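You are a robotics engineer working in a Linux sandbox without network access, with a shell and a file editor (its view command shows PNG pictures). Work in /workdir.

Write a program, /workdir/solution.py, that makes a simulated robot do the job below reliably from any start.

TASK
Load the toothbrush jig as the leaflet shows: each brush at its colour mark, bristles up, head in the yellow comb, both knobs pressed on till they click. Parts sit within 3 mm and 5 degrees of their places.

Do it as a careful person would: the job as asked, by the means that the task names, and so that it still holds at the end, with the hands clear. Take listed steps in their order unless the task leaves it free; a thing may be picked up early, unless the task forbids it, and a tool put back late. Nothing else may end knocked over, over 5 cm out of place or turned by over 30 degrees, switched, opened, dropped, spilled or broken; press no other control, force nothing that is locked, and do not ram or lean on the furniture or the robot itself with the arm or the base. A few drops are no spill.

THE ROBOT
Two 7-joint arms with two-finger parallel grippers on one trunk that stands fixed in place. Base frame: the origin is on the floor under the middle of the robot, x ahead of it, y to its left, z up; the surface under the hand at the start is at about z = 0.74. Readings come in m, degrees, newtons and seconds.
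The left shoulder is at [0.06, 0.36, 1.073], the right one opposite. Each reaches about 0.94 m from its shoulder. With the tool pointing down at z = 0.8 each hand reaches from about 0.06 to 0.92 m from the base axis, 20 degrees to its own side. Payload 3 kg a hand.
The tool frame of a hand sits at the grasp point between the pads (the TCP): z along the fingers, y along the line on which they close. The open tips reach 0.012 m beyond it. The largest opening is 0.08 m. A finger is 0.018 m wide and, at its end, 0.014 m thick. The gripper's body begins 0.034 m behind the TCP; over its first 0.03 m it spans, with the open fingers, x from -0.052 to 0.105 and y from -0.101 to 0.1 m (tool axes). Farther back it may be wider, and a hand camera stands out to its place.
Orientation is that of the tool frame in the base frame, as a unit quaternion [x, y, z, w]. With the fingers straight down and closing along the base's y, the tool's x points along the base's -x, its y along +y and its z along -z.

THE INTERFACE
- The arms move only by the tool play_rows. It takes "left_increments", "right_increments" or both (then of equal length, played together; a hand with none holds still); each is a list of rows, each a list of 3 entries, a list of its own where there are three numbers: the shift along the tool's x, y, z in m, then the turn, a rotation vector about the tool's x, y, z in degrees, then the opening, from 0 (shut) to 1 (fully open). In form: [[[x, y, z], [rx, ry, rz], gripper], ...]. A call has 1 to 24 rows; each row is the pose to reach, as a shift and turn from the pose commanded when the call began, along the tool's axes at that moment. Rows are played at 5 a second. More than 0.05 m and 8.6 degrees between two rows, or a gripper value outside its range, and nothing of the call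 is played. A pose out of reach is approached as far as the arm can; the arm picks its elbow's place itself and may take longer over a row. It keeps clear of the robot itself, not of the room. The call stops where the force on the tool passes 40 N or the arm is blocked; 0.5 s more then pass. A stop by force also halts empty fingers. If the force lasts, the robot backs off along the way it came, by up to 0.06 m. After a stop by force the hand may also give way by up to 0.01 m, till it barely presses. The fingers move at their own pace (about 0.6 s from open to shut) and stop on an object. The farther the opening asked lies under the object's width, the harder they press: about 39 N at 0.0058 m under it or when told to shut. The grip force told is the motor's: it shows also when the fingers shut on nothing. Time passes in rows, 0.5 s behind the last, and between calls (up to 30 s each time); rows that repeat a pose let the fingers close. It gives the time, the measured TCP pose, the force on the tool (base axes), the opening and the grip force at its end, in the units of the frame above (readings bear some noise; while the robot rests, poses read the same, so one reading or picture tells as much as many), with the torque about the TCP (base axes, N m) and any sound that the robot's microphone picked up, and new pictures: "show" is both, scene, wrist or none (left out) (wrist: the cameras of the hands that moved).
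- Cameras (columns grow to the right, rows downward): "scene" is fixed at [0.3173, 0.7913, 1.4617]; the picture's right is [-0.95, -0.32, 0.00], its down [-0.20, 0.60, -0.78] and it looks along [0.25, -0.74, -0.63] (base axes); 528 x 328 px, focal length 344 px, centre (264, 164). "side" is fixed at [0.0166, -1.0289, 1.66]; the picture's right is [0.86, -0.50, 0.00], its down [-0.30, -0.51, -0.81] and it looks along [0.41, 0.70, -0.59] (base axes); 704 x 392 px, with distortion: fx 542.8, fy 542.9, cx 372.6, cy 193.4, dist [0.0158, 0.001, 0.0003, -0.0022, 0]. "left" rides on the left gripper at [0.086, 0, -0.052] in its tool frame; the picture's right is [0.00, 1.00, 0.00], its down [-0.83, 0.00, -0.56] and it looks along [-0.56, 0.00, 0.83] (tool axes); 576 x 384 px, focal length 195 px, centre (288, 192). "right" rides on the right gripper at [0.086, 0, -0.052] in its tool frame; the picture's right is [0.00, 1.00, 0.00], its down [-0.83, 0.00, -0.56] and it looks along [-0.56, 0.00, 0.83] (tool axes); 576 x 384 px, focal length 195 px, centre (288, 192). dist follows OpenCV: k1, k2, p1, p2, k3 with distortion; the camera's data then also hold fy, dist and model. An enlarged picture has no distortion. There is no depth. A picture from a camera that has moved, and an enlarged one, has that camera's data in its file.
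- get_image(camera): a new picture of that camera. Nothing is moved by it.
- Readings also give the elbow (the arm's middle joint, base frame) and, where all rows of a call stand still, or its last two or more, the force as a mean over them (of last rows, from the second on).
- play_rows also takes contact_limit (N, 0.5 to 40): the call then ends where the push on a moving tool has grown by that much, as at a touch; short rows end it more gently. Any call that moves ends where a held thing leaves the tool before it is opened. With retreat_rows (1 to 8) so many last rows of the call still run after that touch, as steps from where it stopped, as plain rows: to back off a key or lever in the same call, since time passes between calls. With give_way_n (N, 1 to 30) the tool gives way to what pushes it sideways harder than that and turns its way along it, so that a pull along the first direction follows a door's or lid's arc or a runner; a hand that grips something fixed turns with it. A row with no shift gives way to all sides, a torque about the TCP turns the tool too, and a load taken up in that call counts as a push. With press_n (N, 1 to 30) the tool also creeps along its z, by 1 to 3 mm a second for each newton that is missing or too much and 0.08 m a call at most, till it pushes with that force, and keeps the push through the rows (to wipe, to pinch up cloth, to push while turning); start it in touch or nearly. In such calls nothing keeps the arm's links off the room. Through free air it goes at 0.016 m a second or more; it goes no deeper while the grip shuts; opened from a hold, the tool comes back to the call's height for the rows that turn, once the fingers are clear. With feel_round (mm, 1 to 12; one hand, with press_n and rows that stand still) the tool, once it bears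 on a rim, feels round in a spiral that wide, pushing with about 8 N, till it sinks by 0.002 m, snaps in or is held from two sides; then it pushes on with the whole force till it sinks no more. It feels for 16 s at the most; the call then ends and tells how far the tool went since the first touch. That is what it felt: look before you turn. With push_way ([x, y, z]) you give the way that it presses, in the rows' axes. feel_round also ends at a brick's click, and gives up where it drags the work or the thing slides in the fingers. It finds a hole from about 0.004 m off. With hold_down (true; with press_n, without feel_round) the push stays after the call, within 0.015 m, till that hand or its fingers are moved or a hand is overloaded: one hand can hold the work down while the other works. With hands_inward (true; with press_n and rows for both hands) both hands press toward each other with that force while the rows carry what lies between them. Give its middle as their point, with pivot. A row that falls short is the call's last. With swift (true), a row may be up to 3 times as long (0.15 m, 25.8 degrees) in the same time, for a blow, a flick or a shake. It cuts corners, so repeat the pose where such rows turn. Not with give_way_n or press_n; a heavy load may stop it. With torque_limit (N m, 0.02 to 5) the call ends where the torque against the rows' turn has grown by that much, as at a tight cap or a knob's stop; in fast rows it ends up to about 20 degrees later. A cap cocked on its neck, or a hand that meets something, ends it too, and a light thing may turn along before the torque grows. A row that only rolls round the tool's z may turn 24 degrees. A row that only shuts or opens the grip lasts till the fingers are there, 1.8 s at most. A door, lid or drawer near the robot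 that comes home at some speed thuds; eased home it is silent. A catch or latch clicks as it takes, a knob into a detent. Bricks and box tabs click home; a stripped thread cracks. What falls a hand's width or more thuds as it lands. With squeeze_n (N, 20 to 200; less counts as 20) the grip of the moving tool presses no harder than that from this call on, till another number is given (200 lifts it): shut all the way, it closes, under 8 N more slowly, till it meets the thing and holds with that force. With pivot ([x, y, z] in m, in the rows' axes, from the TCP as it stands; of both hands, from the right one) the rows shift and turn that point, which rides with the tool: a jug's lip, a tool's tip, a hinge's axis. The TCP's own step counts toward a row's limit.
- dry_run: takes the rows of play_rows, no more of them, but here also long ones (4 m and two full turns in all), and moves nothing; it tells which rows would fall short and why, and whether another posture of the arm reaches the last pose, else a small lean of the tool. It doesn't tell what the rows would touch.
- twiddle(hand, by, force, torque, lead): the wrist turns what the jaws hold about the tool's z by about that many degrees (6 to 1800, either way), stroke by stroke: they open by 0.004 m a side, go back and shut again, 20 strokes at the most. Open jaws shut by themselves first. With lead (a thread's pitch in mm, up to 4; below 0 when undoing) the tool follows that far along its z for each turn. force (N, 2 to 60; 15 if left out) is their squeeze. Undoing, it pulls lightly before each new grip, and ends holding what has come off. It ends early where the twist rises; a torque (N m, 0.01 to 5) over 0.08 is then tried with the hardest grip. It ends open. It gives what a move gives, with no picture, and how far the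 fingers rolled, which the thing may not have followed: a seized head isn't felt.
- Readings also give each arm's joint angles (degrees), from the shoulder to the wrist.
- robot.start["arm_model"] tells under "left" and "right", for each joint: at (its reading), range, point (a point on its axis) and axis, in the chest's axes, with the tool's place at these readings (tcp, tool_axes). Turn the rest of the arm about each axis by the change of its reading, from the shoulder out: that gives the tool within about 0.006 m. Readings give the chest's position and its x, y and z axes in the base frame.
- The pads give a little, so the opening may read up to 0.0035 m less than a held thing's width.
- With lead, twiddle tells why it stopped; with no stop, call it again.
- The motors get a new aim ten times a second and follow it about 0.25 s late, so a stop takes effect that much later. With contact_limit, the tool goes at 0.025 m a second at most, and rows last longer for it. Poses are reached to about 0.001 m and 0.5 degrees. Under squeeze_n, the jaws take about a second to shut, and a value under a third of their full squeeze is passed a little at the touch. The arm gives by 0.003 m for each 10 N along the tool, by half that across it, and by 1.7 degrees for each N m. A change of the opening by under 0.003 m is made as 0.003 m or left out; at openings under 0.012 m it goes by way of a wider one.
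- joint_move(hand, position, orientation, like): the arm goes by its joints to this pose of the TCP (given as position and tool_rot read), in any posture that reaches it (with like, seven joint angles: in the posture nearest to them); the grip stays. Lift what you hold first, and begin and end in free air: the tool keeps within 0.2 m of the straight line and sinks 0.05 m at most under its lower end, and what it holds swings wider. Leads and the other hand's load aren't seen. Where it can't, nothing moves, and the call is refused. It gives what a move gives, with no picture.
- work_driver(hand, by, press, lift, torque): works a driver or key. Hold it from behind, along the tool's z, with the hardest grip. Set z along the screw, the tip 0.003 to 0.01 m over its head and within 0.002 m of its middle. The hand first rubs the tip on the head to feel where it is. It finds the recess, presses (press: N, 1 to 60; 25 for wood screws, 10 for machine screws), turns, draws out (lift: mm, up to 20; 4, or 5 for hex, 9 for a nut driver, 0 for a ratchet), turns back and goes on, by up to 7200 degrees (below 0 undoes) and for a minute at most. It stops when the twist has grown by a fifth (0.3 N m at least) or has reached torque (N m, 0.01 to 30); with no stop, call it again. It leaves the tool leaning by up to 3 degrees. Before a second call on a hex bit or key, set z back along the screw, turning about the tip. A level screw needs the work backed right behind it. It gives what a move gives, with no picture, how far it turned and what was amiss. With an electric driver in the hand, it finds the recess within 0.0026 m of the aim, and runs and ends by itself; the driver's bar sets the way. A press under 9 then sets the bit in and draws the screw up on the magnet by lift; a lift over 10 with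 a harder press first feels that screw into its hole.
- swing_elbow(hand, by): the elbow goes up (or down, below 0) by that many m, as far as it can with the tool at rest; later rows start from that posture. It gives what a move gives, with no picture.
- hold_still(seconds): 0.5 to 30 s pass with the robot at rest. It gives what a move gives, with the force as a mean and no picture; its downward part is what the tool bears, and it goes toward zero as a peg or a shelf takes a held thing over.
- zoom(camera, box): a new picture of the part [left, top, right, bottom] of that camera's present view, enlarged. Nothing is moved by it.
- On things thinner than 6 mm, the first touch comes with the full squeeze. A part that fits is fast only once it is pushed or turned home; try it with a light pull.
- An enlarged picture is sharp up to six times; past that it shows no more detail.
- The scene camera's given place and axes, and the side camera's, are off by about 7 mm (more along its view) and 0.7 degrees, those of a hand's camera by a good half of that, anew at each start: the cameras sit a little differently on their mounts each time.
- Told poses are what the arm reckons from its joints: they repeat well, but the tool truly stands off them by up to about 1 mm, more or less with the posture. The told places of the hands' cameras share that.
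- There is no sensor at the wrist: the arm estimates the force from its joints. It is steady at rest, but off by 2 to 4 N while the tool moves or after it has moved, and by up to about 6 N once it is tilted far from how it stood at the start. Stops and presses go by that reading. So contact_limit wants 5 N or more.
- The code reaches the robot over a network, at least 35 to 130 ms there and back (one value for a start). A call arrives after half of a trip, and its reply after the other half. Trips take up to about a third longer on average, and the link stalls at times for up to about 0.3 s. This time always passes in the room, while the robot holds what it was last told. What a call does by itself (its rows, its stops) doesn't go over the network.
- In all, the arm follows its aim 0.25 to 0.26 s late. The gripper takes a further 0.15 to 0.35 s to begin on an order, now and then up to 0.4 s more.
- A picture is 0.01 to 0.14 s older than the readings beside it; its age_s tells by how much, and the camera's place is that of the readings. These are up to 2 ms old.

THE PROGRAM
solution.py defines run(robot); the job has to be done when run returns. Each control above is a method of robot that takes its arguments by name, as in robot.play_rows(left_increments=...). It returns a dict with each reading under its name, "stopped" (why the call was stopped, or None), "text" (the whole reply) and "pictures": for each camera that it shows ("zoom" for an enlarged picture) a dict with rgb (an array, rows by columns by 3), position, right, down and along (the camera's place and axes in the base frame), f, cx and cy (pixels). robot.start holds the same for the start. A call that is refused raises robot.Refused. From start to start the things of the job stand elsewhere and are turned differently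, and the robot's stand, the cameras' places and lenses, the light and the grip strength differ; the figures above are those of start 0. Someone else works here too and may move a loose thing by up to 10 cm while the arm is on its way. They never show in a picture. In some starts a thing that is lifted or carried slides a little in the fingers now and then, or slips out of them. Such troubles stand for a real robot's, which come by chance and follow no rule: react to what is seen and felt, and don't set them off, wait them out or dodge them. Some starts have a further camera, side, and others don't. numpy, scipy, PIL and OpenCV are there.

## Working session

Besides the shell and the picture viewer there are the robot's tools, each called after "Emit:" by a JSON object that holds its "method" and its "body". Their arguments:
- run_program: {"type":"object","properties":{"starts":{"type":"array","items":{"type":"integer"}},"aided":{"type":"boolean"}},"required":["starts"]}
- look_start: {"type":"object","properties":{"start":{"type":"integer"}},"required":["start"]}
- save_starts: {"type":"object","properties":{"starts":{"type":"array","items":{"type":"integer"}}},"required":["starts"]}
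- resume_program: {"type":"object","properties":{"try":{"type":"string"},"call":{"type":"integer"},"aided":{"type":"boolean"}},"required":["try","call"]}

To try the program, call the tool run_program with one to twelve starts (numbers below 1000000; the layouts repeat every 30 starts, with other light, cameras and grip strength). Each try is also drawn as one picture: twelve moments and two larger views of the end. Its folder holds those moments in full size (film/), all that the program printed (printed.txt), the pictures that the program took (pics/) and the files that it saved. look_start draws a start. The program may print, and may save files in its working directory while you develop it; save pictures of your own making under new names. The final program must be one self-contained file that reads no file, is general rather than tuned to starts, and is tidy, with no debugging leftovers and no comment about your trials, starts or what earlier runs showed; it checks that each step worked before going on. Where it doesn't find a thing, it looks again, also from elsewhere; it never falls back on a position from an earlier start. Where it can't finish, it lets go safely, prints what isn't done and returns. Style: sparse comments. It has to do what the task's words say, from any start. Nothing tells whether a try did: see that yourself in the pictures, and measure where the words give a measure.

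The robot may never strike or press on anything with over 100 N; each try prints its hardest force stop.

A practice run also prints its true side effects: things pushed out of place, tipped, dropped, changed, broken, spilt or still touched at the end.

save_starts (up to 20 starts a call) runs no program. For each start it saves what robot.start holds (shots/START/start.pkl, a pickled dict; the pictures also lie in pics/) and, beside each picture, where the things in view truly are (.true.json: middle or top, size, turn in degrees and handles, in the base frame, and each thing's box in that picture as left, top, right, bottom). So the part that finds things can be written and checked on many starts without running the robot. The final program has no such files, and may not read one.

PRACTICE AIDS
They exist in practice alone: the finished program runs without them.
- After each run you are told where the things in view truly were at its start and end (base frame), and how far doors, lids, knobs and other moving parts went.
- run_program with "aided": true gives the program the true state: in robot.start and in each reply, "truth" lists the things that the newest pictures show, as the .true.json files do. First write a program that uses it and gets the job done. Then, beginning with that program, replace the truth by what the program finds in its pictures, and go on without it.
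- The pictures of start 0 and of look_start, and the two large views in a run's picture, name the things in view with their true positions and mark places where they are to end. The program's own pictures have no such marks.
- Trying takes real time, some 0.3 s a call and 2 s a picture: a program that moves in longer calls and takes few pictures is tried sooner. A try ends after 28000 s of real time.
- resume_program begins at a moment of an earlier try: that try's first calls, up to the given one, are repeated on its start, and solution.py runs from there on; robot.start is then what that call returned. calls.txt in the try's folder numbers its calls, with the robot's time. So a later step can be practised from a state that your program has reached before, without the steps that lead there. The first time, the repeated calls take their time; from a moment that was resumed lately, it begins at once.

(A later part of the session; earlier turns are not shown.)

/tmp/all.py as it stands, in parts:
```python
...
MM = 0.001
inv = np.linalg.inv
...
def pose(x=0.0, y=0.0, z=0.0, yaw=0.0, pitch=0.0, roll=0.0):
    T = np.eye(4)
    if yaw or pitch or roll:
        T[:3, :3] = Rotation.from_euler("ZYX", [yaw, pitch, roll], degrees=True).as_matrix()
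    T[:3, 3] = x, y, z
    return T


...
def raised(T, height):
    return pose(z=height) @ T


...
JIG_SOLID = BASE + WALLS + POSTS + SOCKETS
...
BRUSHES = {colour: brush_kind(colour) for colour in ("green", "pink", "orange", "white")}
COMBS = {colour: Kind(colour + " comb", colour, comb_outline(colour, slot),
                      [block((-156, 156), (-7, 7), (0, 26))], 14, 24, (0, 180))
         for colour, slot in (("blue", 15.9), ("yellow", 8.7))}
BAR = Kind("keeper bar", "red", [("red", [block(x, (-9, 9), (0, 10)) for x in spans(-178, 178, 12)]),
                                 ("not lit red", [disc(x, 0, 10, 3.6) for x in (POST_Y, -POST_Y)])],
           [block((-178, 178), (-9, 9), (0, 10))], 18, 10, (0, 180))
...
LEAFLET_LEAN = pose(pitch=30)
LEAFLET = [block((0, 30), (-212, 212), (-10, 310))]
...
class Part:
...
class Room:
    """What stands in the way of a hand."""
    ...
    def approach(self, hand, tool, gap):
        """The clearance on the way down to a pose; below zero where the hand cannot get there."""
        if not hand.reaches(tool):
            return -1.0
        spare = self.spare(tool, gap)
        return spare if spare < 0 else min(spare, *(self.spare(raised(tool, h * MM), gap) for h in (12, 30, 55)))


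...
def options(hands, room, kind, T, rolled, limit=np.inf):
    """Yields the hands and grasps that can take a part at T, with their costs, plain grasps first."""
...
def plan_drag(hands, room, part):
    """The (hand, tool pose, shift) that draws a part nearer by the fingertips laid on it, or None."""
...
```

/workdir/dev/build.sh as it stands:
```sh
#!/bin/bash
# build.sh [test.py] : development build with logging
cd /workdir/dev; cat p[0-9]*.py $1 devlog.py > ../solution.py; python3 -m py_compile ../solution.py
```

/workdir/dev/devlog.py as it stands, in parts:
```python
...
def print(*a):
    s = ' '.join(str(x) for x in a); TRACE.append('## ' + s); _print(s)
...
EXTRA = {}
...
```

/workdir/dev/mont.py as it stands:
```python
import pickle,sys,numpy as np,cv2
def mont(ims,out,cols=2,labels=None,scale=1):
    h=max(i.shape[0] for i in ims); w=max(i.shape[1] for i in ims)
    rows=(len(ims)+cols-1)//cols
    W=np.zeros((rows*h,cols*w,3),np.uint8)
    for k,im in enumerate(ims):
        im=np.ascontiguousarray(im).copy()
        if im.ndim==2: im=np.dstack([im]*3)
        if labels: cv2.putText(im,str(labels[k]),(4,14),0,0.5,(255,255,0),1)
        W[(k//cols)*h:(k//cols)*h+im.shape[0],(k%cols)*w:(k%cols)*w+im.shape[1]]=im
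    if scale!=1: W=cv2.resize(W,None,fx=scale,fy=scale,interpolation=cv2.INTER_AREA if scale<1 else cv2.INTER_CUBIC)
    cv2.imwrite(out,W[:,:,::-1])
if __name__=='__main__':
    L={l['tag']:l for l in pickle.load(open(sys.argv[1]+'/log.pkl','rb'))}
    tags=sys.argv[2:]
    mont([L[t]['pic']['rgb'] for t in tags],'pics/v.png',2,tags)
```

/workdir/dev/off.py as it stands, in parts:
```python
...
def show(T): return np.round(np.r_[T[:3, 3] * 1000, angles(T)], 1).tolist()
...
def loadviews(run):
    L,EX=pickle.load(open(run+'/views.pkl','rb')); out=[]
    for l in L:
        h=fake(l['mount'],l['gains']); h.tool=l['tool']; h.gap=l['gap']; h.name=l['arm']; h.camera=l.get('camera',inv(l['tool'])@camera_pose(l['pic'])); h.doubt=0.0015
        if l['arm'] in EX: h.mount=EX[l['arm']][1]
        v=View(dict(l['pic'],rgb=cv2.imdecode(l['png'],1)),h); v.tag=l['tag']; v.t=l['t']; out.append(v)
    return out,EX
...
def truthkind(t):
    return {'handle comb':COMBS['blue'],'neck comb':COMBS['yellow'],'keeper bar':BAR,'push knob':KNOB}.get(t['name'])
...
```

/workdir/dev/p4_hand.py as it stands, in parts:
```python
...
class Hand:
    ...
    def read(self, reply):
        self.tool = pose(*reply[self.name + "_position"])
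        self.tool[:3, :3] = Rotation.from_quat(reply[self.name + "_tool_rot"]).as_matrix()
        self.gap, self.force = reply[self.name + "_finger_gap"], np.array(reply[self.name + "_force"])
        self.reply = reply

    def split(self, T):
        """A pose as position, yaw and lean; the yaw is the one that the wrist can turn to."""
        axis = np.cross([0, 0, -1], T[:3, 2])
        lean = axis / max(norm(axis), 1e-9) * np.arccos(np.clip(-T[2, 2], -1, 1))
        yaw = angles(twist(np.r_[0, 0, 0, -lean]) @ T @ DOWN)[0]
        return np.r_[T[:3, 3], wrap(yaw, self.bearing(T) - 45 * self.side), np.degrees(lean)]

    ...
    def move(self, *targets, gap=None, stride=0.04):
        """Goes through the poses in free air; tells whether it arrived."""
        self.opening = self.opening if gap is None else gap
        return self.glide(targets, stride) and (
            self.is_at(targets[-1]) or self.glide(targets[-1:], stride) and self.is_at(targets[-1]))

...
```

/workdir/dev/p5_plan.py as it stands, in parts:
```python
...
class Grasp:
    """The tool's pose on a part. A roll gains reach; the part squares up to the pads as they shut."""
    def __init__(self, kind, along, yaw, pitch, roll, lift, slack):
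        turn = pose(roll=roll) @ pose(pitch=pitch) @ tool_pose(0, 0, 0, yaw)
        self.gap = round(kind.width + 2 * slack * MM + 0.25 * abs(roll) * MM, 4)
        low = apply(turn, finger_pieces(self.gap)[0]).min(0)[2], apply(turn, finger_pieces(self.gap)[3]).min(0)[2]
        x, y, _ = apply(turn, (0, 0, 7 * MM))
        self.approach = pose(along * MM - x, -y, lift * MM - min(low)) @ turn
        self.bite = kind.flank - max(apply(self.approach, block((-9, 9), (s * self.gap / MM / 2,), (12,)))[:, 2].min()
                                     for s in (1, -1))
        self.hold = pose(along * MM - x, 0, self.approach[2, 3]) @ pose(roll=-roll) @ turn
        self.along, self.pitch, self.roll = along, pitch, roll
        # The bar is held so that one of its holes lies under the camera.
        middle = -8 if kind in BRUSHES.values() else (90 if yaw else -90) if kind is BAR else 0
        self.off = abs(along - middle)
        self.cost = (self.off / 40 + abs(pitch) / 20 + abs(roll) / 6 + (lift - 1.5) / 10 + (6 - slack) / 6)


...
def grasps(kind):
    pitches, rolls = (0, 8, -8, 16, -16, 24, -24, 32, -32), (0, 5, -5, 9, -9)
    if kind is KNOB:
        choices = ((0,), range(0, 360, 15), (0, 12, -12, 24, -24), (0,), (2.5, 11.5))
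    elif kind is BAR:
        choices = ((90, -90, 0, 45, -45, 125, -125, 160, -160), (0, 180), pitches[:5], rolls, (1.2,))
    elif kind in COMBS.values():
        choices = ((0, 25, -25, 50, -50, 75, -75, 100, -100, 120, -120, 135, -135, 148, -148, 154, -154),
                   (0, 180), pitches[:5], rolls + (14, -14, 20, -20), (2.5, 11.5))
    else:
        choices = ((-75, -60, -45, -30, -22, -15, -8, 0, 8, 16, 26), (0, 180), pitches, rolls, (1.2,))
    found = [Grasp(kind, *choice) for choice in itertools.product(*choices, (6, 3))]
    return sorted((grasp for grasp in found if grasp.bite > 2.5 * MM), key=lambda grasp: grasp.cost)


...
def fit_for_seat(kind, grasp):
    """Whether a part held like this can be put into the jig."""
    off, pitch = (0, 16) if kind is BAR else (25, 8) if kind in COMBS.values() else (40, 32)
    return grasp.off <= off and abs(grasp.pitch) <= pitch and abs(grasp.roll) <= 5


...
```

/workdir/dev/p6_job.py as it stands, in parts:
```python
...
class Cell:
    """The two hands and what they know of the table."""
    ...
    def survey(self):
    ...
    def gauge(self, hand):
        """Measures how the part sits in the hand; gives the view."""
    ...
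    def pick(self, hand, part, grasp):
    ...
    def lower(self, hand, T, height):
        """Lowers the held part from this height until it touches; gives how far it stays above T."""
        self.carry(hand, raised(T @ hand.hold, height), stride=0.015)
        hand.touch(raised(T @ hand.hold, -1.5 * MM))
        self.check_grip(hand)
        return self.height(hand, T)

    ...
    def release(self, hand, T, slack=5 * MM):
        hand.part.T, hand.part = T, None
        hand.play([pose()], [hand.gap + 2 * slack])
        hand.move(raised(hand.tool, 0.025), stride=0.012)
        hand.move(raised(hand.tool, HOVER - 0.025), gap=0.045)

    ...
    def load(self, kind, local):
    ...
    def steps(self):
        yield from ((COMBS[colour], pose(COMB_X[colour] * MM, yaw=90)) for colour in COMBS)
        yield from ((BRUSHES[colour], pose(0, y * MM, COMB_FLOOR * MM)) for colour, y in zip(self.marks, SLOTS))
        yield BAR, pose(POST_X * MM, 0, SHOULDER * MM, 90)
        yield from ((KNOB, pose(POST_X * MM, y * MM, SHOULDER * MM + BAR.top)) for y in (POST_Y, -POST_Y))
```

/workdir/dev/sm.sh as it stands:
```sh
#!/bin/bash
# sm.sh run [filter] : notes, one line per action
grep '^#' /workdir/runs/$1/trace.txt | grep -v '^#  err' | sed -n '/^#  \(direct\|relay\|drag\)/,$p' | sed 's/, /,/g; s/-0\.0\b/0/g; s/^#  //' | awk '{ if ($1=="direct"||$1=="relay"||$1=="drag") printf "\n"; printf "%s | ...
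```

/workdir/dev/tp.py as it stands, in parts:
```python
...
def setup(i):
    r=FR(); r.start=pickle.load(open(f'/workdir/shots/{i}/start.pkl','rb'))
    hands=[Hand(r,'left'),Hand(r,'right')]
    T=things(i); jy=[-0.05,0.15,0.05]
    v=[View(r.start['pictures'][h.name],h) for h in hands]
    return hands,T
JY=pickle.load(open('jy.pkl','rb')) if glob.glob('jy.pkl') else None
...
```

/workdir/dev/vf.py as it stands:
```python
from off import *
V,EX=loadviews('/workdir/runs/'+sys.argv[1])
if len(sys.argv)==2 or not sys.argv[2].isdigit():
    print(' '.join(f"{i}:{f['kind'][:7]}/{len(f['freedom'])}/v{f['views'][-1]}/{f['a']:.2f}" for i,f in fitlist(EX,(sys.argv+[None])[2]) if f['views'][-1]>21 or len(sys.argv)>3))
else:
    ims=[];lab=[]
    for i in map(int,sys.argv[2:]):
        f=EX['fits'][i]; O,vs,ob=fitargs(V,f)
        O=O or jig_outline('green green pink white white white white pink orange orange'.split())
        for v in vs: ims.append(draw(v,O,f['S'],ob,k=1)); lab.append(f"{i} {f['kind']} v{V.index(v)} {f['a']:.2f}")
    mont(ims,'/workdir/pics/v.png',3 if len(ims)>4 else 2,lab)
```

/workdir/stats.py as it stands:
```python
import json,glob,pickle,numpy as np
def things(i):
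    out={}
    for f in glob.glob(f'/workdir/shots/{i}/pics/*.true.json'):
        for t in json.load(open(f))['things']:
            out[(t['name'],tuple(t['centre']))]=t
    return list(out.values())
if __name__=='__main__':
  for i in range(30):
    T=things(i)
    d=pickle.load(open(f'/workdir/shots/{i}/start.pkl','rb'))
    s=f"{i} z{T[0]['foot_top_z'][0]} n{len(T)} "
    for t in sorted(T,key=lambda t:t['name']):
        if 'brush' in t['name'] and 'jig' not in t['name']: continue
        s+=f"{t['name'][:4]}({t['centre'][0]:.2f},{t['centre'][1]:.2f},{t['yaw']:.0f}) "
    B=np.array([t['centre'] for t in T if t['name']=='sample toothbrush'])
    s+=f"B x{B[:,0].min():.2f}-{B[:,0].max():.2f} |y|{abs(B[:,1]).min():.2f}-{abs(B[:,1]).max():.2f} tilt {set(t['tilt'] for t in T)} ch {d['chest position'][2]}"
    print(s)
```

```bash
cd /workdir/dev; for r in 011_start0 012_start0 014_start2; do awk '/relay yellow/{f=1} f{print; n++} n>11{exit}' ../runs/$r/trace.txt | grep -v "err\|sight" | sed -E 's/ q \[[^]]*\]//; s/, /,/g' | cut -c1-130; done; cat > tq.py <<'E'
from off import *
exec(open('tp.py').read().split("for i in map(int")[0])
for i in range(30):
    hands,T=setup(i); J=pose(0.6835,JY[i],0.75); Lf=pose(0.916,JY[i],0.74)
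    parts=[Part(truthkind(t) or BRUSHES['green'],pose(*t['centre'][:2],0.74,t['yaw'])) for t in T]
    p=[p for p in parts if p.kind is COMBS['yellow']][0]
    room=Room(0.74,[(J,JIG_SOLID),(Lf@LEAFLET_LEAN,LEAFLET)]+[(q.T,q.kind.solid) for q in parts if q is not p])
    o=list(options(hands,room,p.kind,p.T,True))
    best=min(o,key=lambda o:(o[2].off,o[0])) if o else None
    d=plan_drag(hands,room,p)
    print(i,JY[i].__round__(2),p.T[:2,3].round(3),best and (best[1].name,best[2].along,best[2].pitch,best[2].roll,round(best[2].approach[2,3]*1000)), d and (d[0].name,d[2].round(3)[:2]))
E
python3 tq.py
```

```text
#  relay yellow comb left 135 0 0 0.026 [500.0,-10.26,739.26,90.0,-0.0,0.0]
110.7 r [378.6,-500.5,1001.2] [-0.2,0.3,0.1] gap 44.7 grip 0.1 F [-0.8,-0.3,-0.3] M [0.05,-0.04,-0.05] v27 
115.1 l [796.8,166.6,808.2] [-87.2,-0.1,-0.1] gap 46.1 grip 0.1 F [-0.3,0.4,-0.2] M [-0.09,-0.12,-0.04] v27 
116.8 l [798.1,165.9,784.1] [-88.1,0.3,0.0] gap 26.1 grip 0.0 F [0.5,-0.3,-0.1] M [0.13,-0.17,-0.05] v28 
118.9 l [797.7,166.0,754.5] [-88.1,-0.2,-0.1] gap 26.1 grip 0.1 F [0.1,-1.1,2.9] M [-0.11,-0.37,0.1] v28 
120.1 l [797.8,166.0,754.6] [-87.9,-0.2,-0.1] gap 13.9 grip 38.8 F [0.0,-1.2,3.1] M [-0.12,-0.41,0.14] v28 
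121.5 l [797.4,165.6,794.1] [-88.1,-0.1,0.2] gap 13.9 grip 39.4 F [0.3,-0.4,-0.2] M [0.12,-0.19,-0.05] v28 
124.3 l [499.9,125.2,792.6] [-90.0,-0.3,-0.2] gap 13.9 grip 39.1 F [0.4,1.0,-1.2] M [0.11,-0.24,-0.01] v28 
#  gauge yellow comb 0.9 [0.85,-0.4,-1.97,0.18,-0.68,-0.0]
126.0 l [500.7,123.6,762.1] [-90.0,-0.3,-0.2] gap 13.9 grip 39.3 F [-0.2,0.1,0.3] M [0.26,-0.1,0.17] v29 
127.3 l [499.4,124.7,754.7] [-90.4,-0.6,0.0] gap 13.9 grip 39.3 F [0.3,0.2,1.1] M [0.01,-0.05,-0.06] v29 stopped in row 2 (left ha
#  relay yellow comb right -100 -16 -5 0.0273 [420.0,10.08,740.13,120.0,-0.0,0.0]
102.3 r [738.5,-32.5,817.1] [-3.6,9.0,-1.7] gap 47.9 grip 0.0 F [0.4,0.8,-0.3] M [-0.09,-0.22,0.04] v25 
105.7 r [825.5,-103.6,814.1] [-83.7,16.4,-3.4] gap 47.9 grip 0.0 F [-0.7,0.4,-0.3] M [-0.08,-0.27,0.19] v25 
106.9 r [825.4,-103.6,788.9] [-83.7,16.4,-3.4] gap 26.8 grip 0.0 F [0.4,1.3,0.1] M [-0.08,-0.15,0.17] v26 
108.9 r [826.5,-103.6,759.7] [-83.9,16.6,-3.4] gap 26.8 grip 0.1 F [0.2,0.8,0.8] M [0.09,-0.12,0.24] v26 
110.1 r [826.5,-103.6,759.8] [-83.9,16.5,-3.3] gap 13.9 grip 22.2 F [0.1,0.7,0.9] M [0.03,-0.09,0.3] v26 
111.5 r [826.8,-103.9,799.9] [-83.9,16.4,-3.3] gap 13.9 grip 21.7 F [0.1,-0.3,-2.8] M [-0.06,-0.22,0.26] v26 
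0 -0.05 [0.804 0.033] ('left', 75, 0, 0, 24) ('left', array([0.   , 0.075]))
1 0.15 [0.807 0.157] ('left', -100, -8, -9, 28) ('left', array([0.  , 0.03]))
2 0.05 [ 0.817 -0.002] ('right', -75, -16, -5, 28) ('left', array([0.   , 0.105]))
3 0.15 [0.815 0.105] ('left', -75, -8, -5, 27) ('left', array([0.  , 0.03]))
4 0.15 [0.836 0.13 ] ('left', 0, -8, 5, 18) ('left', array([-0.008,  0.029]))
5 -0.05 [ 0.804 -0.014] ('left', -135, 0, 0, 24) ('right', array([-0.  , -0.03]))
6 0.05 [0.818 0.027] ('left', -100, -8, 0, 25) ('right', array([-0.   , -0.105]))
7 -0.05 [ 0.805 -0.053] ('right', 154, 0, -9, 28) ('right', array([-0.   , -0.105]))
8 0.05 [0.815 0.032] ('left', 100, 8, 0, 25) ('left', array([0.   , 0.075]))
9 0.05 [0.811 0.017] ('right', 135, 0, 0, 24) ('right', array([-0.  , -0.06]))
10 -0.05 [ 0.814 -0.086] ('left', -120, -16, 14, 31) ('right', array([-0.   , -0.015]))
11 -0.05 [ 0.814 -0.004] ('left', -120, -8, 0, 25) ('right', array([-0.   , -0.045]))
12 0.05 [0.811 0.018] ('right', 135, 0, 0, 24) ('left', array([0.   , 0.105]))
13 0.05 [ 0.824 -0.02 ] ('right', 75, 8, 5, 27) ('left', array([0.   , 0.105]))
14 0.15 [0.826 0.166] ('left', 0, 0, 0, 14) ('left', array([0.   , 0.105]))
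15 0.05 [ 0.8   -0.055] ('right', 75, 0, 0, 24) ('right', array([-0.   , -0.105]))
16 -0.05 [ 0.823 -0.016] ('left', -75, -16, 9, 29) ('right', array([-0.  , -0.03]))
17 0.05 [0.824 0.006] ('right', 100, 8, 5, 27) ('left', array([0.   , 0.105]))
18 -0.05 [ 0.877 -0.013] ('left', -135, -16, 20, 26) ('right', array([-0.027, -0.101]))
19 -0.05 [ 0.816 -0.024] ('left', -120, -16, 0, 26) ('right', array([-0.   , -0.105]))
20 -0.05 [ 0.806 -0.029] ('left', -148, 0, -5, 26) ('right', array([-0.   , -0.075]))
21 0.15 [0.834 0.204] ('left', 0, 0, 0, 14) ('left', array([-0.008,  0.029]))
22 0.05 [0.822 0.004] ('right', 50, 16, 9, 29) ('left', array([0.   , 0.105]))
23 -0.05 [0.831 0.006] ('left', 0, -16, 14, 31) ('left', array([-0.008,  0.029]))
24 0.05 [0.81 0.02] ('right', 135, 0, 0, 24) ('left', array([0.   , 0.105]))
25 0.05 [0.801 0.04 ] ('right', 148, 0, 0, 24) ('left', array([0.  , 0.09]))
26 0.05 [0.817 0.088] ('left', -50, 0, 0, 24) ('left', array([0.   , 0.105]))
27 -0.05 [ 0.827 -0.054] ('right', 0, -16, -5, 28) ('right', array([0.   , 0.015]))
28 0.15 [0.825 0.121] ('left', 0, -16, 0, 17) ('left', array([0.   , 0.105]))
29 0.05 [0.819 0.072] ('left', -50, -16, 0, 26) ('left', array([0.   , 0.105]))
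```

```bash
cd /workdir/dev; python3 - <<'E'
s=open('p5_plan.py').read()
s=s.replace('''        # The bar is held so that one of its holes lies under the camera.
        middle = -8 if kind in BRUSHES.values() else (90 if yaw else -90) if kind is BAR else 0
        self.off = abs(along - middle)
''','''        self.off = abs(along + 8 if kind in BRUSHES.values() else along)
''')
s=s.replace("choices = ((90, -90, 0, 45, -45, 125, -125, 160, -160), (0, 180), pitches[:5], rolls, (1.2,))","choices = ((0, 15, -15, 30, -30, 45, -45), (0, 180), pitches, rolls, (1.2,))")
s=s.replace("off, pitch = (0, 16) if kind is BAR","off, pitch = (30, 16) if kind is BAR")
open('p5_plan.py','w').write(s)
E
cat > t1.py <<'E'


def run(robot):
    c = Cell(robot); c.survey(); EXTRA.update({h.name: (h.jig, h.mount) for h in c.hands})
    def trial(part, along, lift):
        kind = part.kind
        best = None
        for hand in c.hands:
            for s in (1, -1):
                for yaw in (0, 180):
                    g = Grasp(kind, s * along, yaw, 0, 0, lift, 6)
                    toward = (g.approach[0, 0] * s) > 0
                    if toward and c.room(part).approach(hand, part.T @ g.approach, g.gap) > 0:
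                        best = best or (hand, g)
        if not best:
            print("no grasp", along); return
        hand, g = best
        c.pick(hand, part, g)
        T0 = hand.hold.copy()
        c.gauge(hand); a = show(T0 @ inv(hand.hold))
        hand.move(raised(hand.tool, 0.03), raised(hand.tool, -0.01), hand.tool)
        c.gauge(hand); b = show(T0 @ inv(hand.hold))
        print(kind.name, along, lift, hand.reply[hand.name + "_grip_force"], a, b)
        hand.hold = T0
        c.lower(hand, part.T, 8 * MM)
        c.release(hand, part.T)
    blue = [p for p in c.parts if p.kind is COMBS["blue"]][0]
    for along, lift in ((100, 11.5), (120, 11.5), (135, 11.5), (135, 2.5), (148, 11.5), (154, 11.5)):
        trial(blue, along, lift)
    for kind, local in c.steps():
        if kind not in BRUSHES.values():
            c.load(kind, local)
E
./build.sh t1.py
```

```text
(no output)
```

Emit:
{"method": "run_program", "body": {"starts": [2]}}

```text
start 2: the program ran to its end; ended at 475 s after 304 calls; force stops 0; side effects: none; picture: runs/018_start2/film.png
truly, at the start (base frame, m): handle comb middle [0.439, -0.021, 0.753], turned 76.0 degrees; neck comb middle [0.817, -0.002, 0.753], turned 96.0 degrees; sample toothbrush middle [0.43, 0.319, 0.749], turned -65.0 degrees; sample toothbrush middle [0.47, -0.334, 0.749], turned 85.0 degrees; sample toothbrush middle [0.659, 0.385, 0.749], turned 94.0 degrees; sample toothbrush middle [0.579, -0.234, 0.749], turned 83.0 degrees; sample toothbrush middle [0.825, 0.378, 0.749], turned 78.0 degrees; sample toothbrush middle [0.769, -0.289, 0.749], turned -116.0 degrees; sample toothbrush middle [0.557, 0.419, 0.749], turned 65.0 degrees; sample toothbrush middle [0.915, -0.27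, 0.749], turned -114.0 degrees; sample toothbrush middle [0.674, -0.252, 0.749], turned -77.0 degrees; sample toothbrush middle [0.749, 0.42, 0.749], turned -103.0 degrees; keeper bar middle [0.869, 0.026, 0.745], turned -90.0 degrees; push knob middle [0.49, 0.165, 0.749], turned -42.0 degrees; push knob middle [0.532, -0.154, 0.749], turned 138.0 degrees
truly, at the end (base frame, m): handle comb middle [0.635, 0.05, 0.763], turned 90.0 degrees; neck comb middle [0.732, 0.05, 0.763], turned 90.0 degrees; sample toothbrush middle [0.43, 0.319, 0.749], turned -65.0 degrees; sample toothbrush middle [0.47, -0.334, 0.749], turned 85.0 degrees; sample toothbrush middle [0.659, 0.385, 0.749], turned 94.0 degrees; sample toothbrush middle [0.579, -0.234, 0.749], turned 83.0 degrees; sample toothbrush middle [0.825, 0.378, 0.749], turned 78.0 degrees; sample toothbrush middle [0.769, -0.289, 0.749], turned -116.0 degrees; sample toothbrush middle [0.557, 0.419, 0.749], turned 65.0 degrees; sample toothbrush middle [0.915, -0.27, 0.749], turned -114.0 degrees; sample toothbrush middle [0.674, -0.252, 0.749], turned -77.0 degrees; sample toothbrush middle [0.749, 0.421, 0.749], turned -94.0 degrees; keeper bar middle [0.654, 0.04, 0.759], turned -90.0 degrees; push knob middle [0.671, 0.22, 0.759], turned 77.0 degrees; push knob middle [0.689, -0.116, 0.799], turned 139.0 degrees; toothbrush jig leaflet middle [1.022, 0.062, 0.873], turned -91.0 degrees
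blue comb 100 11.5 22.2 [0.09, 0.09, -0.14, -0.18, -0.06, -0.05] [0.09, 0.04, 0.03, -0.16, 0.0, -0.14]
blue comb 120 11.5 21.8 [-0.31, -0.24, -0.3, 0.04, 0.04, -0.01] [-0.34, -0.28, -0.1, 0.04, 0.14, -0.11]
blue comb 135 11.5 21.8 [0.12, -0.28, -1.11, 0.04, -0.22, 0.0] [0.27, -0.3, -2.75, 0.04, -0.85, -0.06]
blue comb 135 2.5 21.9 [-0.26, -0.7, -1.64, 0.18, -0.59, -0.08] [-0.28, -1.07, -1.84, 0.31, -0.66, -0.15]
blue comb 148 11.5 21.9 [1.12, -0.37, -1.06, 0.04, -0.7, -0.13] [1.24, -0.38, -1.22, 0.03, -0.79, -0.14]
blue comb 154 11.5 22.1 [-0.05, -0.06, -4.46, -0.09, -1.66, -0.08] [1.28, -0.38, -12.97, 0.02, -4.67, -0.22]
the left hand was stopped on its way
the knob is not where it was
the knob is not where it was
real 397 cpu 37
```

```bash
cd /workdir/dev; ./sm.sh 018_start2 | cut -c1-420; awk '/direct keeper/{f=1} f{print; n++} n>26{exit}' ../runs/018_start2/trace.txt | sed -E 's/ q \[[^]]*\]//; s/, /,/g' | cut -c1-200
```

```text
direct blue comb left 0 0 0 0.02 | S 0.91 [0.3,0.0,0.0,-0.1,0] | gauge 0.85 [-0.2,-0.2,-0.0,0.2,0.3] | gauge 0.84 [-0.0,-0.0,0,0.0,0.1] | aim 1.0 [0.5,0.0,0.1,0.0,0] | off [-0.0,-0.5,-0.1,0.0,0.1,-0.1] | check 0.93 [1.4,-0.4,0.9,-0.0,-0.3] | 
relay yellow comb right -100 -16 -5 0.02 [420.0,10.1,740.3,90.0,0] | S 0.89 [-0.7,-0.7,0.0,-0.2,0] | unwind right [0.4,20.9,34.8,150.0,24.9,4.2,-82.3] | gauge 0.84 [0.3,-0.3,-1.1,-0.0,0.2] | off [0.1,0.2,0.1,0.0,-0.2,0.1] | 
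direct yellow comb left 0 0 0 0.02 | S 0.91 [0.1,0.6,0.0,0.0,0] | gauge 0.89 [-0.0,-0.2,-0.4,0.1,0.0] | gauge 0.89 [0.0,-0.1,0.1,-0.0,0.0] | aim 0.83 [0.2,0.0,0.4,-0.0,0] | off [-0.0,0.0,3.0,0.1,-0.0,-0.0] | off [-0.7,-0.5,-0.5,-0.0,0.1,-0.1] | check 0.87 [0.9,-0.8,0.7,-0.0,-0.4] | 
drag keeper bar left [873.0,114.8,765.0,-16.7,-24.0,-180.0] [-0.04,0.04] | S 1.0 [-0.4,1.6,0.0,0.0,0] | keeper bar 1.0 0.97 [834.2,62.4,740.3,90.9,0] | 
drag keeper bar left [837.3,61.2,765.0,-21.0,-24.0,-180.0] [-0.00,0.01] | S 1.0 [-0.1,1.4,0.0,0,0] | keeper bar 1.0 0.96 [829.9,71.8,740.3,90.9,0] | 
relay keeper bar left 45 0 -5 0.02 [420.0,50.0,740.3,90.0,0] | S 0.81 [5.6,0.6,0.0,-0.0,0] | gauge 1.0 [1.6,-0.2,-6.0,0.1,-3.3] | off [0.4,-0.6,-1.6,-0.3,-0.1,-0.1] | 
direct keeper bar left 0 0 0 0.03 | S 1.0 [-4.0,0.4,0.0,-0.3,0] | gauge 0.99 [2.8,-0.2,-2.1,0.1,0.2] | gauge 0.98 [4.5,-0.0,0.7,0.0,0.4] | aim 0.0 [0.0,0.0,0.0,0,0] | off [-0.0,-0.4,22.1,0.1,0.1,-0.0] | off [-0.4,-0.0,21.9,0.1,0.1,-0.0] | check 0.97 [7.0,0.1,23.8,-0.0,0.4] | 
direct knob left 0 0 0 0.03 | S 0.99 [0.8,-0.1,0.0,0.0,0] | gauge 1.0 [-0.1,-4.9,-3.8,0,0.0] | gauge 1.0 [-0.0,3.1,1.7,0.0,0.0] | aim 0.76 [0.3,-0.6,0.0,0.0,0] | ## the left hand was stopped on its way | knob 0.93 0.54 [708.1,359.9,740.3,0.0,0] | 
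direct knob left 0 0 0 0.03 | S 0.5 [-1.9,-3.0,0.0,0.0,0] | ## the knob is not where it was | knob 0.91 0.6 [706.5,356.5,740.3,0.0,0] | 
direct knob left 0 0 0 0.03 | S 0.51 [-0.7,-0.1,0.0,0.0,0] | ## the knob is not where it was | knob 0.93 0.54 [706.4,356.2,740.3,0.0,0] | 
direct knob left 0 0 0 0.03 | S 0.57 [-0.7,-0.0,0.0,0.0,0] | gauge 0.58 [2.4,-1.0,-2.0,0.0,0.0] | gauge 0.68 [11.2,-2.1,-5.4,0.0,0] | aim 0.77 [-0.3,-0.3,0.4,-0.1,0] | off [0.0,-0.0,13.3,0.1,0.1,-0.2] | off [0.1,-0.2,-43.0,0.1,-0.3,-0.2] | off [0.8,-0.6,-43.2,0.1,-1.1,-0.4] | off [1.5,-0.7,-43.3,0,-1.8,-0.5] | off [2.2,-0.7,-43.2,0.0,-2.3,-0.7] | check 0.12 [5.0,1.4,-1.9,0.0,0] | 
direct knob right 0 0 0 0.03 | S 0.99 [0.4,0.1,0.0,0.0,0] | gauge 1.0 [2.1,0.1,-0.8,0.0,0] | gauge 0.91 [-0.3,0.0,0.6,0.0,0] | aim 0.77 [0.5,-0.0,-0.8,-0.0,0] | off [0.1,-0.7,12.9,0.3,0.0,-0.1] | off [2.1,0.5,1.8,0.2,0.3,-0.2] | off [2.1,0.6,1.7,0.2,0.2,-0.1] | off [1.8,0.2,0.4,0.2,0.1,-0.1] | off [1.9,0.2,0.3,0.1,-0.0,-0.2] | check 0.99 [0.3,-0.1,0.6,0,0] | 

#  direct keeper bar left 0 0 0 0.03
338.4 l [419.9,49.8,808.4] [-90.0,-0.3,-0.2] gap 49.7 grip 0.0 F [2.1,0.5,-0.9] M [-0.15,0.21,0.0] v57 
#  sight keeper bar 1.0 [419.51,46.06,740.14,89.7,-0.0,0.0] [-4.02,0.49,0.0,-0.3,-0.0,0.0]
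339.8 l [419.5,46.3,767.1] [-90.0,0.2,-0.1] gap 29.5 grip 0.0 F [0.7,-0.2,-0.2] M [0.11,0.07,-0.06] v58 
341.2 l [419.6,45.7,753.7] [-90.5,0.2,-0.2] gap 29.5 grip 0.1 F [-0.4,-0.7,-1.3] M [0.18,-0.08,-0.15] v58 
342.4 l [419.7,45.8,753.6] [-90.5,0.2,-0.2] gap 17.8 grip 22.1 F [-0.2,-0.1,-1.2] M [0.17,-0.09,-0.13] v58 
343.8 l [419.7,46.3,793.3] [-90.5,0.2,-0.2] gap 17.8 grip 22.2 F [1.7,-0.7,-4.7] M [0.14,0.17,-0.12] v58 
346.4 l [689.1,70.3,852.7] [-90.1,-0.1,0.1] gap 17.8 grip 22.2 F [-1.7,-0.7,-5.0] M [0.04,-0.28,-0.06] v58 
#  gauge keeper bar 0.99 [2.83,-0.25,-2.11,0.15,0.21,0.0]
348.0 l [688.0,46.6,830.6] [-90.0,0.2,0.1] gap 17.8 grip 22.3 F [0.9,-0.8,-3.4] M [0.04,0.12,0.02] v59 
#  gauge keeper bar 0.98 [4.53,-0.02,0.79,0.0,0.4,0.0]
#  aim 0.0 [0.0,0.0,0.0,-0.0,-0.0,0.0]
349.4 l [688.9,42.6,822.5] [-90.0,0.2,0.1] gap 17.8 grip 22.1 F [0.8,1.2,-3.4] M [-0.22,0.26,0.05] v60 
350.6 l [688.8,42.5,815.8] [-90.0,0.2,0.1] gap 17.8 grip 22.5 F [0.5,0.1,-2.0] M [-0.06,0.13,-0.08] v60 stopped in row 1 (left hand): the force on the tool changed by as much as was asked; the command
#  off [-0.08,-0.47,22.19,0.14,0.1,-0.07]
355.0 l [688.4,42.1,815.6] [-90.0,0.2,0.1] gap 17.8 grip 21.9 F [0.4,0.3,2.2] M [0.08,0.06,0.0] v60 
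#  off [-0.48,-0.07,21.99,0.14,0.1,-0.07]
357.1 l [688.2,42.2,815.6] [-90.0,0.2,0.1] gap 23.8 grip 0.0 F [0.5,0.1,-3.4] M [0.05,0.05,0.02] v60 
358.5 l [688.7,42.6,838.5] [-90.0,0.2,0.1] gap 23.8 grip 0.1 F [1.0,-0.9,-2.5] M [0.13,0.14,-0.13] v60 
359.5 l [687.7,42.3,840.4] [-90.0,0.2,0.1] gap 23.8 grip 0.1 F [0.0,0.8,-1.4] M [-0.05,0.0,-0.08] v60 
361.1 l [688.3,42.0,870.5] [-90.0,0.2,0.1] gap 44.8 grip 0.0 F [-0.2,0.6,-3.1] M [-0.14,0.02,-0.1] v60 
#  check keeper bar 0.97 [7.05,0.17,23.8,-0.04,0.42,0.0]
#  direct knob left 0 0 0 0.03
364.4 l [489.1,166.2,810.1] [-90.0,0.2,0.1] gap 49.9 grip 0.0 F [-0.4,0.1,-3.7] M [-0.02,-0.07,0.0] v61 
#  sight knob 0.99 [490.2,164.87,740.14,0.0,-0.0,0.0] [0.84,-0.11,0.0,0.0,-0.0,0.0]
366.0 l [490.8,164.9,776.4] [-90.0,0.3,-0.3] gap 29.9 grip 0.0 F [0.4,0.3,-2.7] M [-0.07,0.09,0.07] v62 
367.7 l [490.2,164.7,754.9] [-90.0,-0.1,0.1] gap 29.9 grip 0.0 F [0.4,-2.7,-4.3] M [0.12,0.07,0.03] v62 
```

View /workdir/runs/018_start2/film.png

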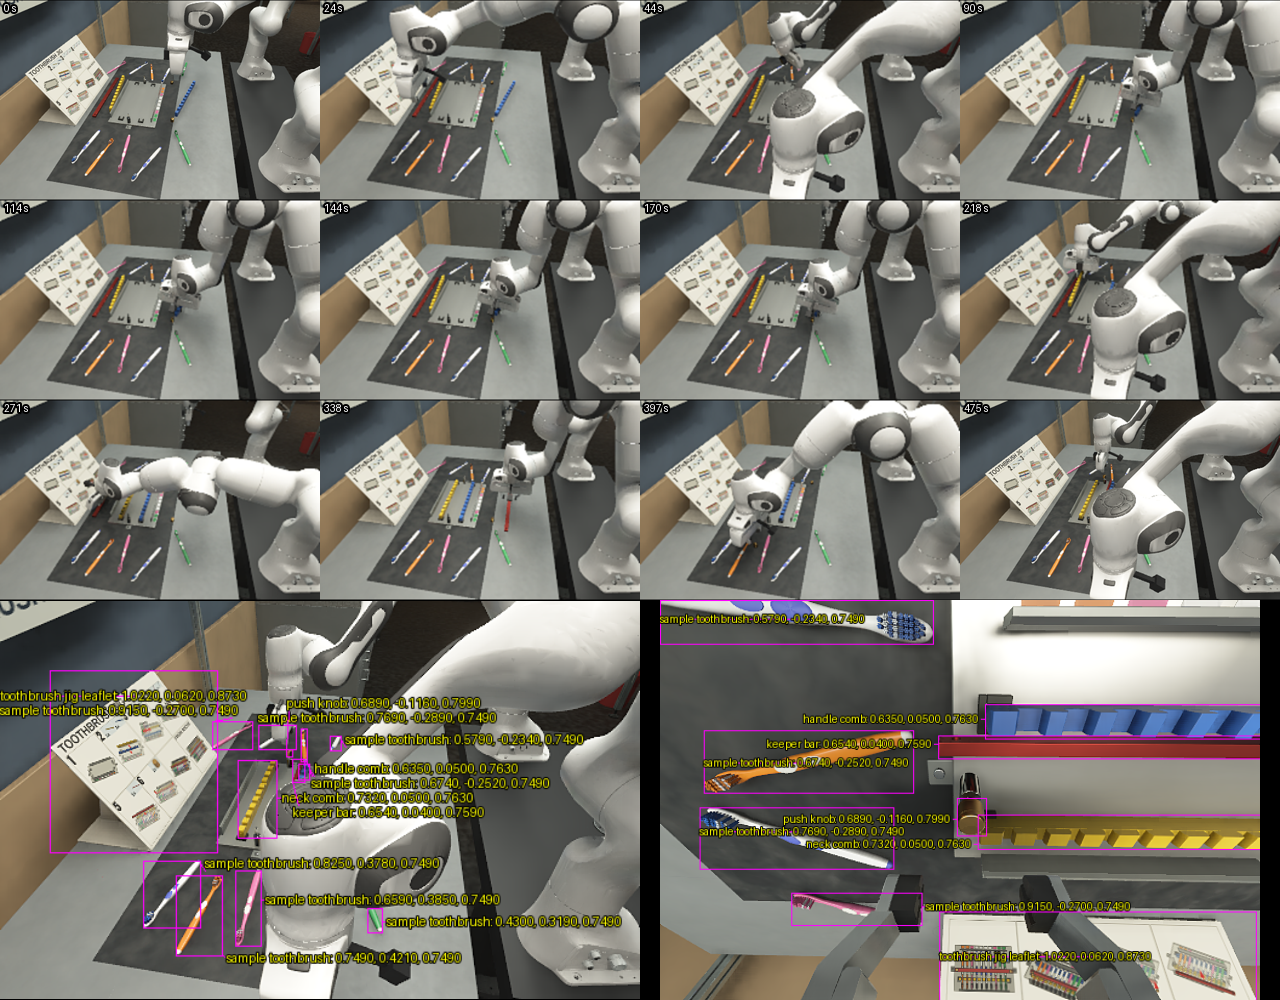

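```bash
cd /workdir/dev; python3 vf.py 018_start2 | tr ' ' '\n' | tail -32 | tr '\n' ' '; cat > vv.py <<'E'
from off import *
V,EX=loadviews('/workdir/runs/'+sys.argv[1])
ids=list(map(int,sys.argv[2:]))
mont([V[i].rgb for i in ids],'/workdir/pics/v.png',3 if len(ids)>4 else 2,[f'v{i} t{V[i].t}' for i in ids])
E
python3 vv.py 018_start2 57 58 59 61 62 63
```

```text
87:keeper /3/v55/0.81 88:keeper /5/v56/1.00 89:keeper /3/v57/1.00 90:keeper /5/v58/0.99 91:keeper /5/v59/0.98 92:jig/4/v59/0.00 93:keeper /5/v60/0.97 94:knob/2/v61/0.99 95:knob/3/v62/1.00 96:knob/3/v63/1.00 97:jig/4/v63/0.76 98:knob/2/v66/0.54 99:knob/2/v67/0.50 100:knob/2/v69/0.60 101:knob/2/v70/0.51 102:knob/2/v72/0.54 103:knob/2/v73/0.57 104:knob/3/v74/0.58 105:knob/3/v75/0.68 106:jig/4/v75/0.77 107:knob/3/v76/0.12 108:knob/2/v77/0.99 109:knob/3/v78/1.00 110:knob/3/v79/0.91 111:jig/4/v79/0.77 112:knob/3/v80/0.99 
```

View /workdir/pics/v.png

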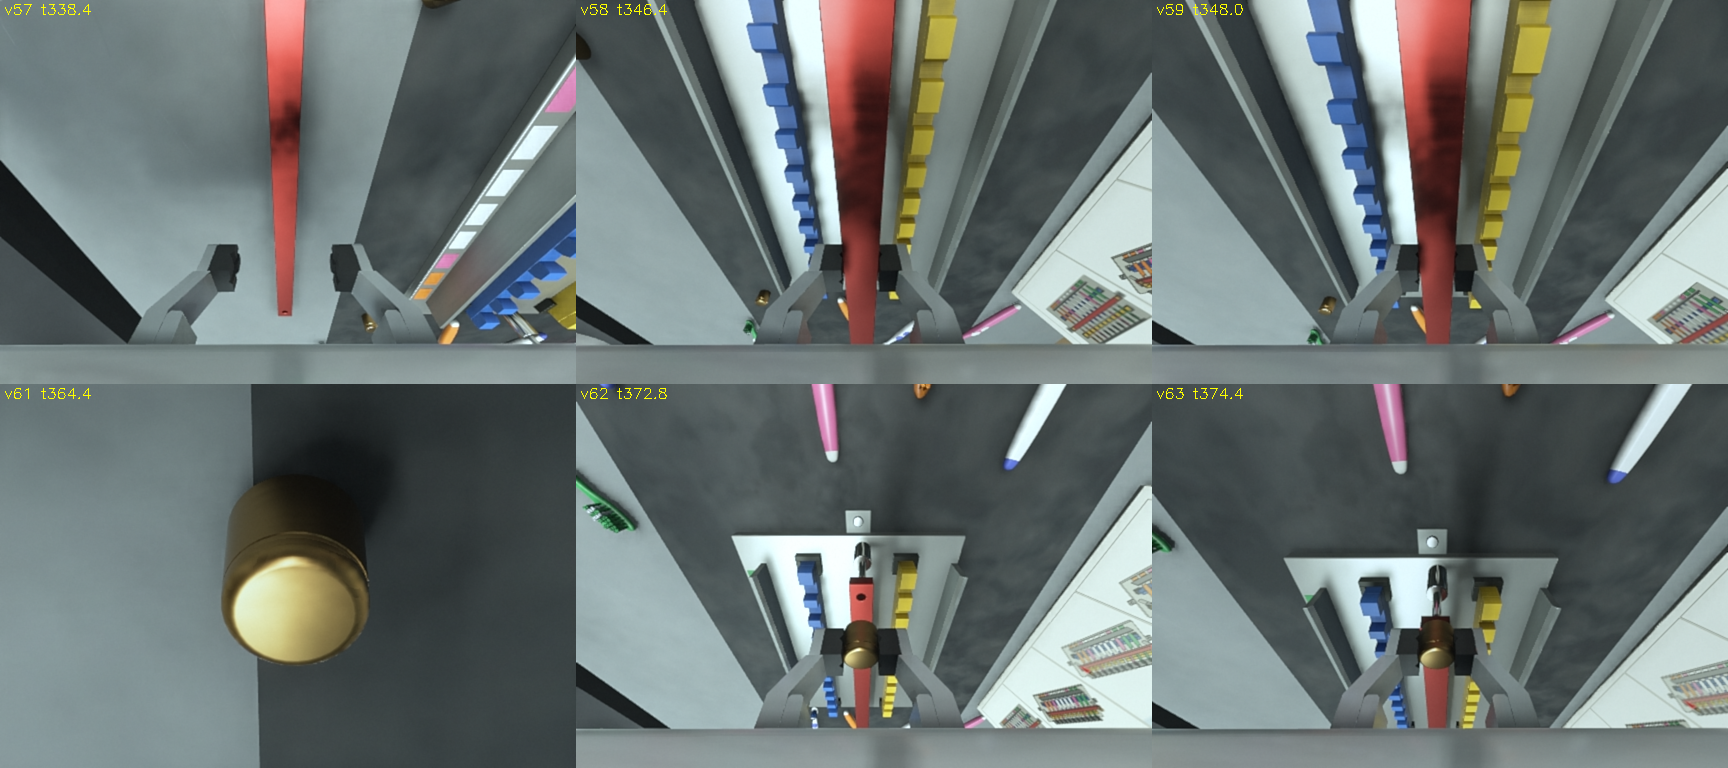

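```bash
cd /workdir/dev; awk '/direct knob right/{f=1} f{print}' ../runs/018_start2/trace.txt | tail -17 | sed -E 's/ q \[[^]]*\]//; s/, /,/g' | cut -c1-420; grep -n "sound\|heard\|thud\|click" ../runs/018_start2/trace.txt | sed -E 's/\[.* v[0-9]+//' | cut -c1-250
```

```text
#  aim 0.77 [0.59,-0.07,-0.86,-0.06,-0.0,0.0]
454.8 r [687.6,-116.3,820.4] [-0.1,0.0,0.1] gap 17.5 grip 22.0 F [0.8,1.0,-0.9] M [0.04,-0.1,0.24] v80 
456.0 r [688.0,-116.9,816.4] [0.3,-0.3,-0.0] gap 17.5 grip 21.9 F [0.5,-0.1,-2.1] M [-0.01,-0.2,0.07] v80 stopped in row 1 (right hand): the force on the tool changed by as much as was asked; the commanded pose now lies on the row's line,as far along as the tool got
#  off [0.14,-0.75,12.94,0.34,0.04,-0.14]
461.5 r [690.1,-115.6,805.3] [0.2,-0.5,0.3] gap 17.5 grip 21.7 F [-0.2,0.1,2.2] M [-0.03,0.02,0.25] v80 the right tool went since the first touch: [0.0009,0.0004,0.0] | stopped in row 5 (right hand): it sank and bears again,or is held from two sides; the commanded pose is now the measured one
#  off [2.16,0.51,1.83,0.22,0.38,-0.25]
463.8 r [690.1,-115.5,805.2] [0.2,-0.3,0.2] gap 17.5 grip 22.2 F [-3.5,-1.4,8.9] M [-0.03,0.02,0.25] v80 
#  off [2.18,0.64,1.73,0.22,0.27,-0.14]
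466.0 r [689.7,-115.9,803.9] [0.2,-0.3,0.1] gap 17.5 grip 21.8 F [-10.9,-4.7,20.6] M [-0.03,0.15,0.18] v80 heard: snap
#  off [1.81,0.24,0.43,0.22,0.15,-0.14]
468.2 r [689.8,-115.9,803.8] [0.1,-0.5,-0.1] gap 17.5 grip 21.7 F [-10.6,-5.2,27.2] M [-0.18,0.11,0.11] v80 
#  off [1.97,0.21,0.34,0.11,-0.08,-0.25]
470.2 r [689.8,-116.0,803.5] [0.1,-0.7,-0.1] gap 27.4 grip 0.1 F [0.4,0.5,0.1] M [-0.02,0.04,0.2] v80 
471.6 r [690.0,-115.5,813.9] [0.1,-0.2,0.1] gap 27.4 grip 0.1 F [0.1,0.8,-1.2] M [0.06,-0.07,0.13] v80 
472.9 r [690.2,-116.3,829.2] [0.2,-0.7,-0.0] gap 27.4 grip 0.0 F [0.9,0.2,-1.5] M [0.01,-0.09,0.13] v80 
474.4 r [689.8,-116.5,858.8] [0.2,-0.7,-0.0] gap 45.4 grip 0.1 F [1.0,1.9,-2.5] M [-0.09,0.04,0.26] v80 
#  check knob 0.99 [0.37,-0.1,0.67,-0.0,-0.0,0.0]
275:382.2 l  heard: thud
341:466.0 r  heard: snap
```

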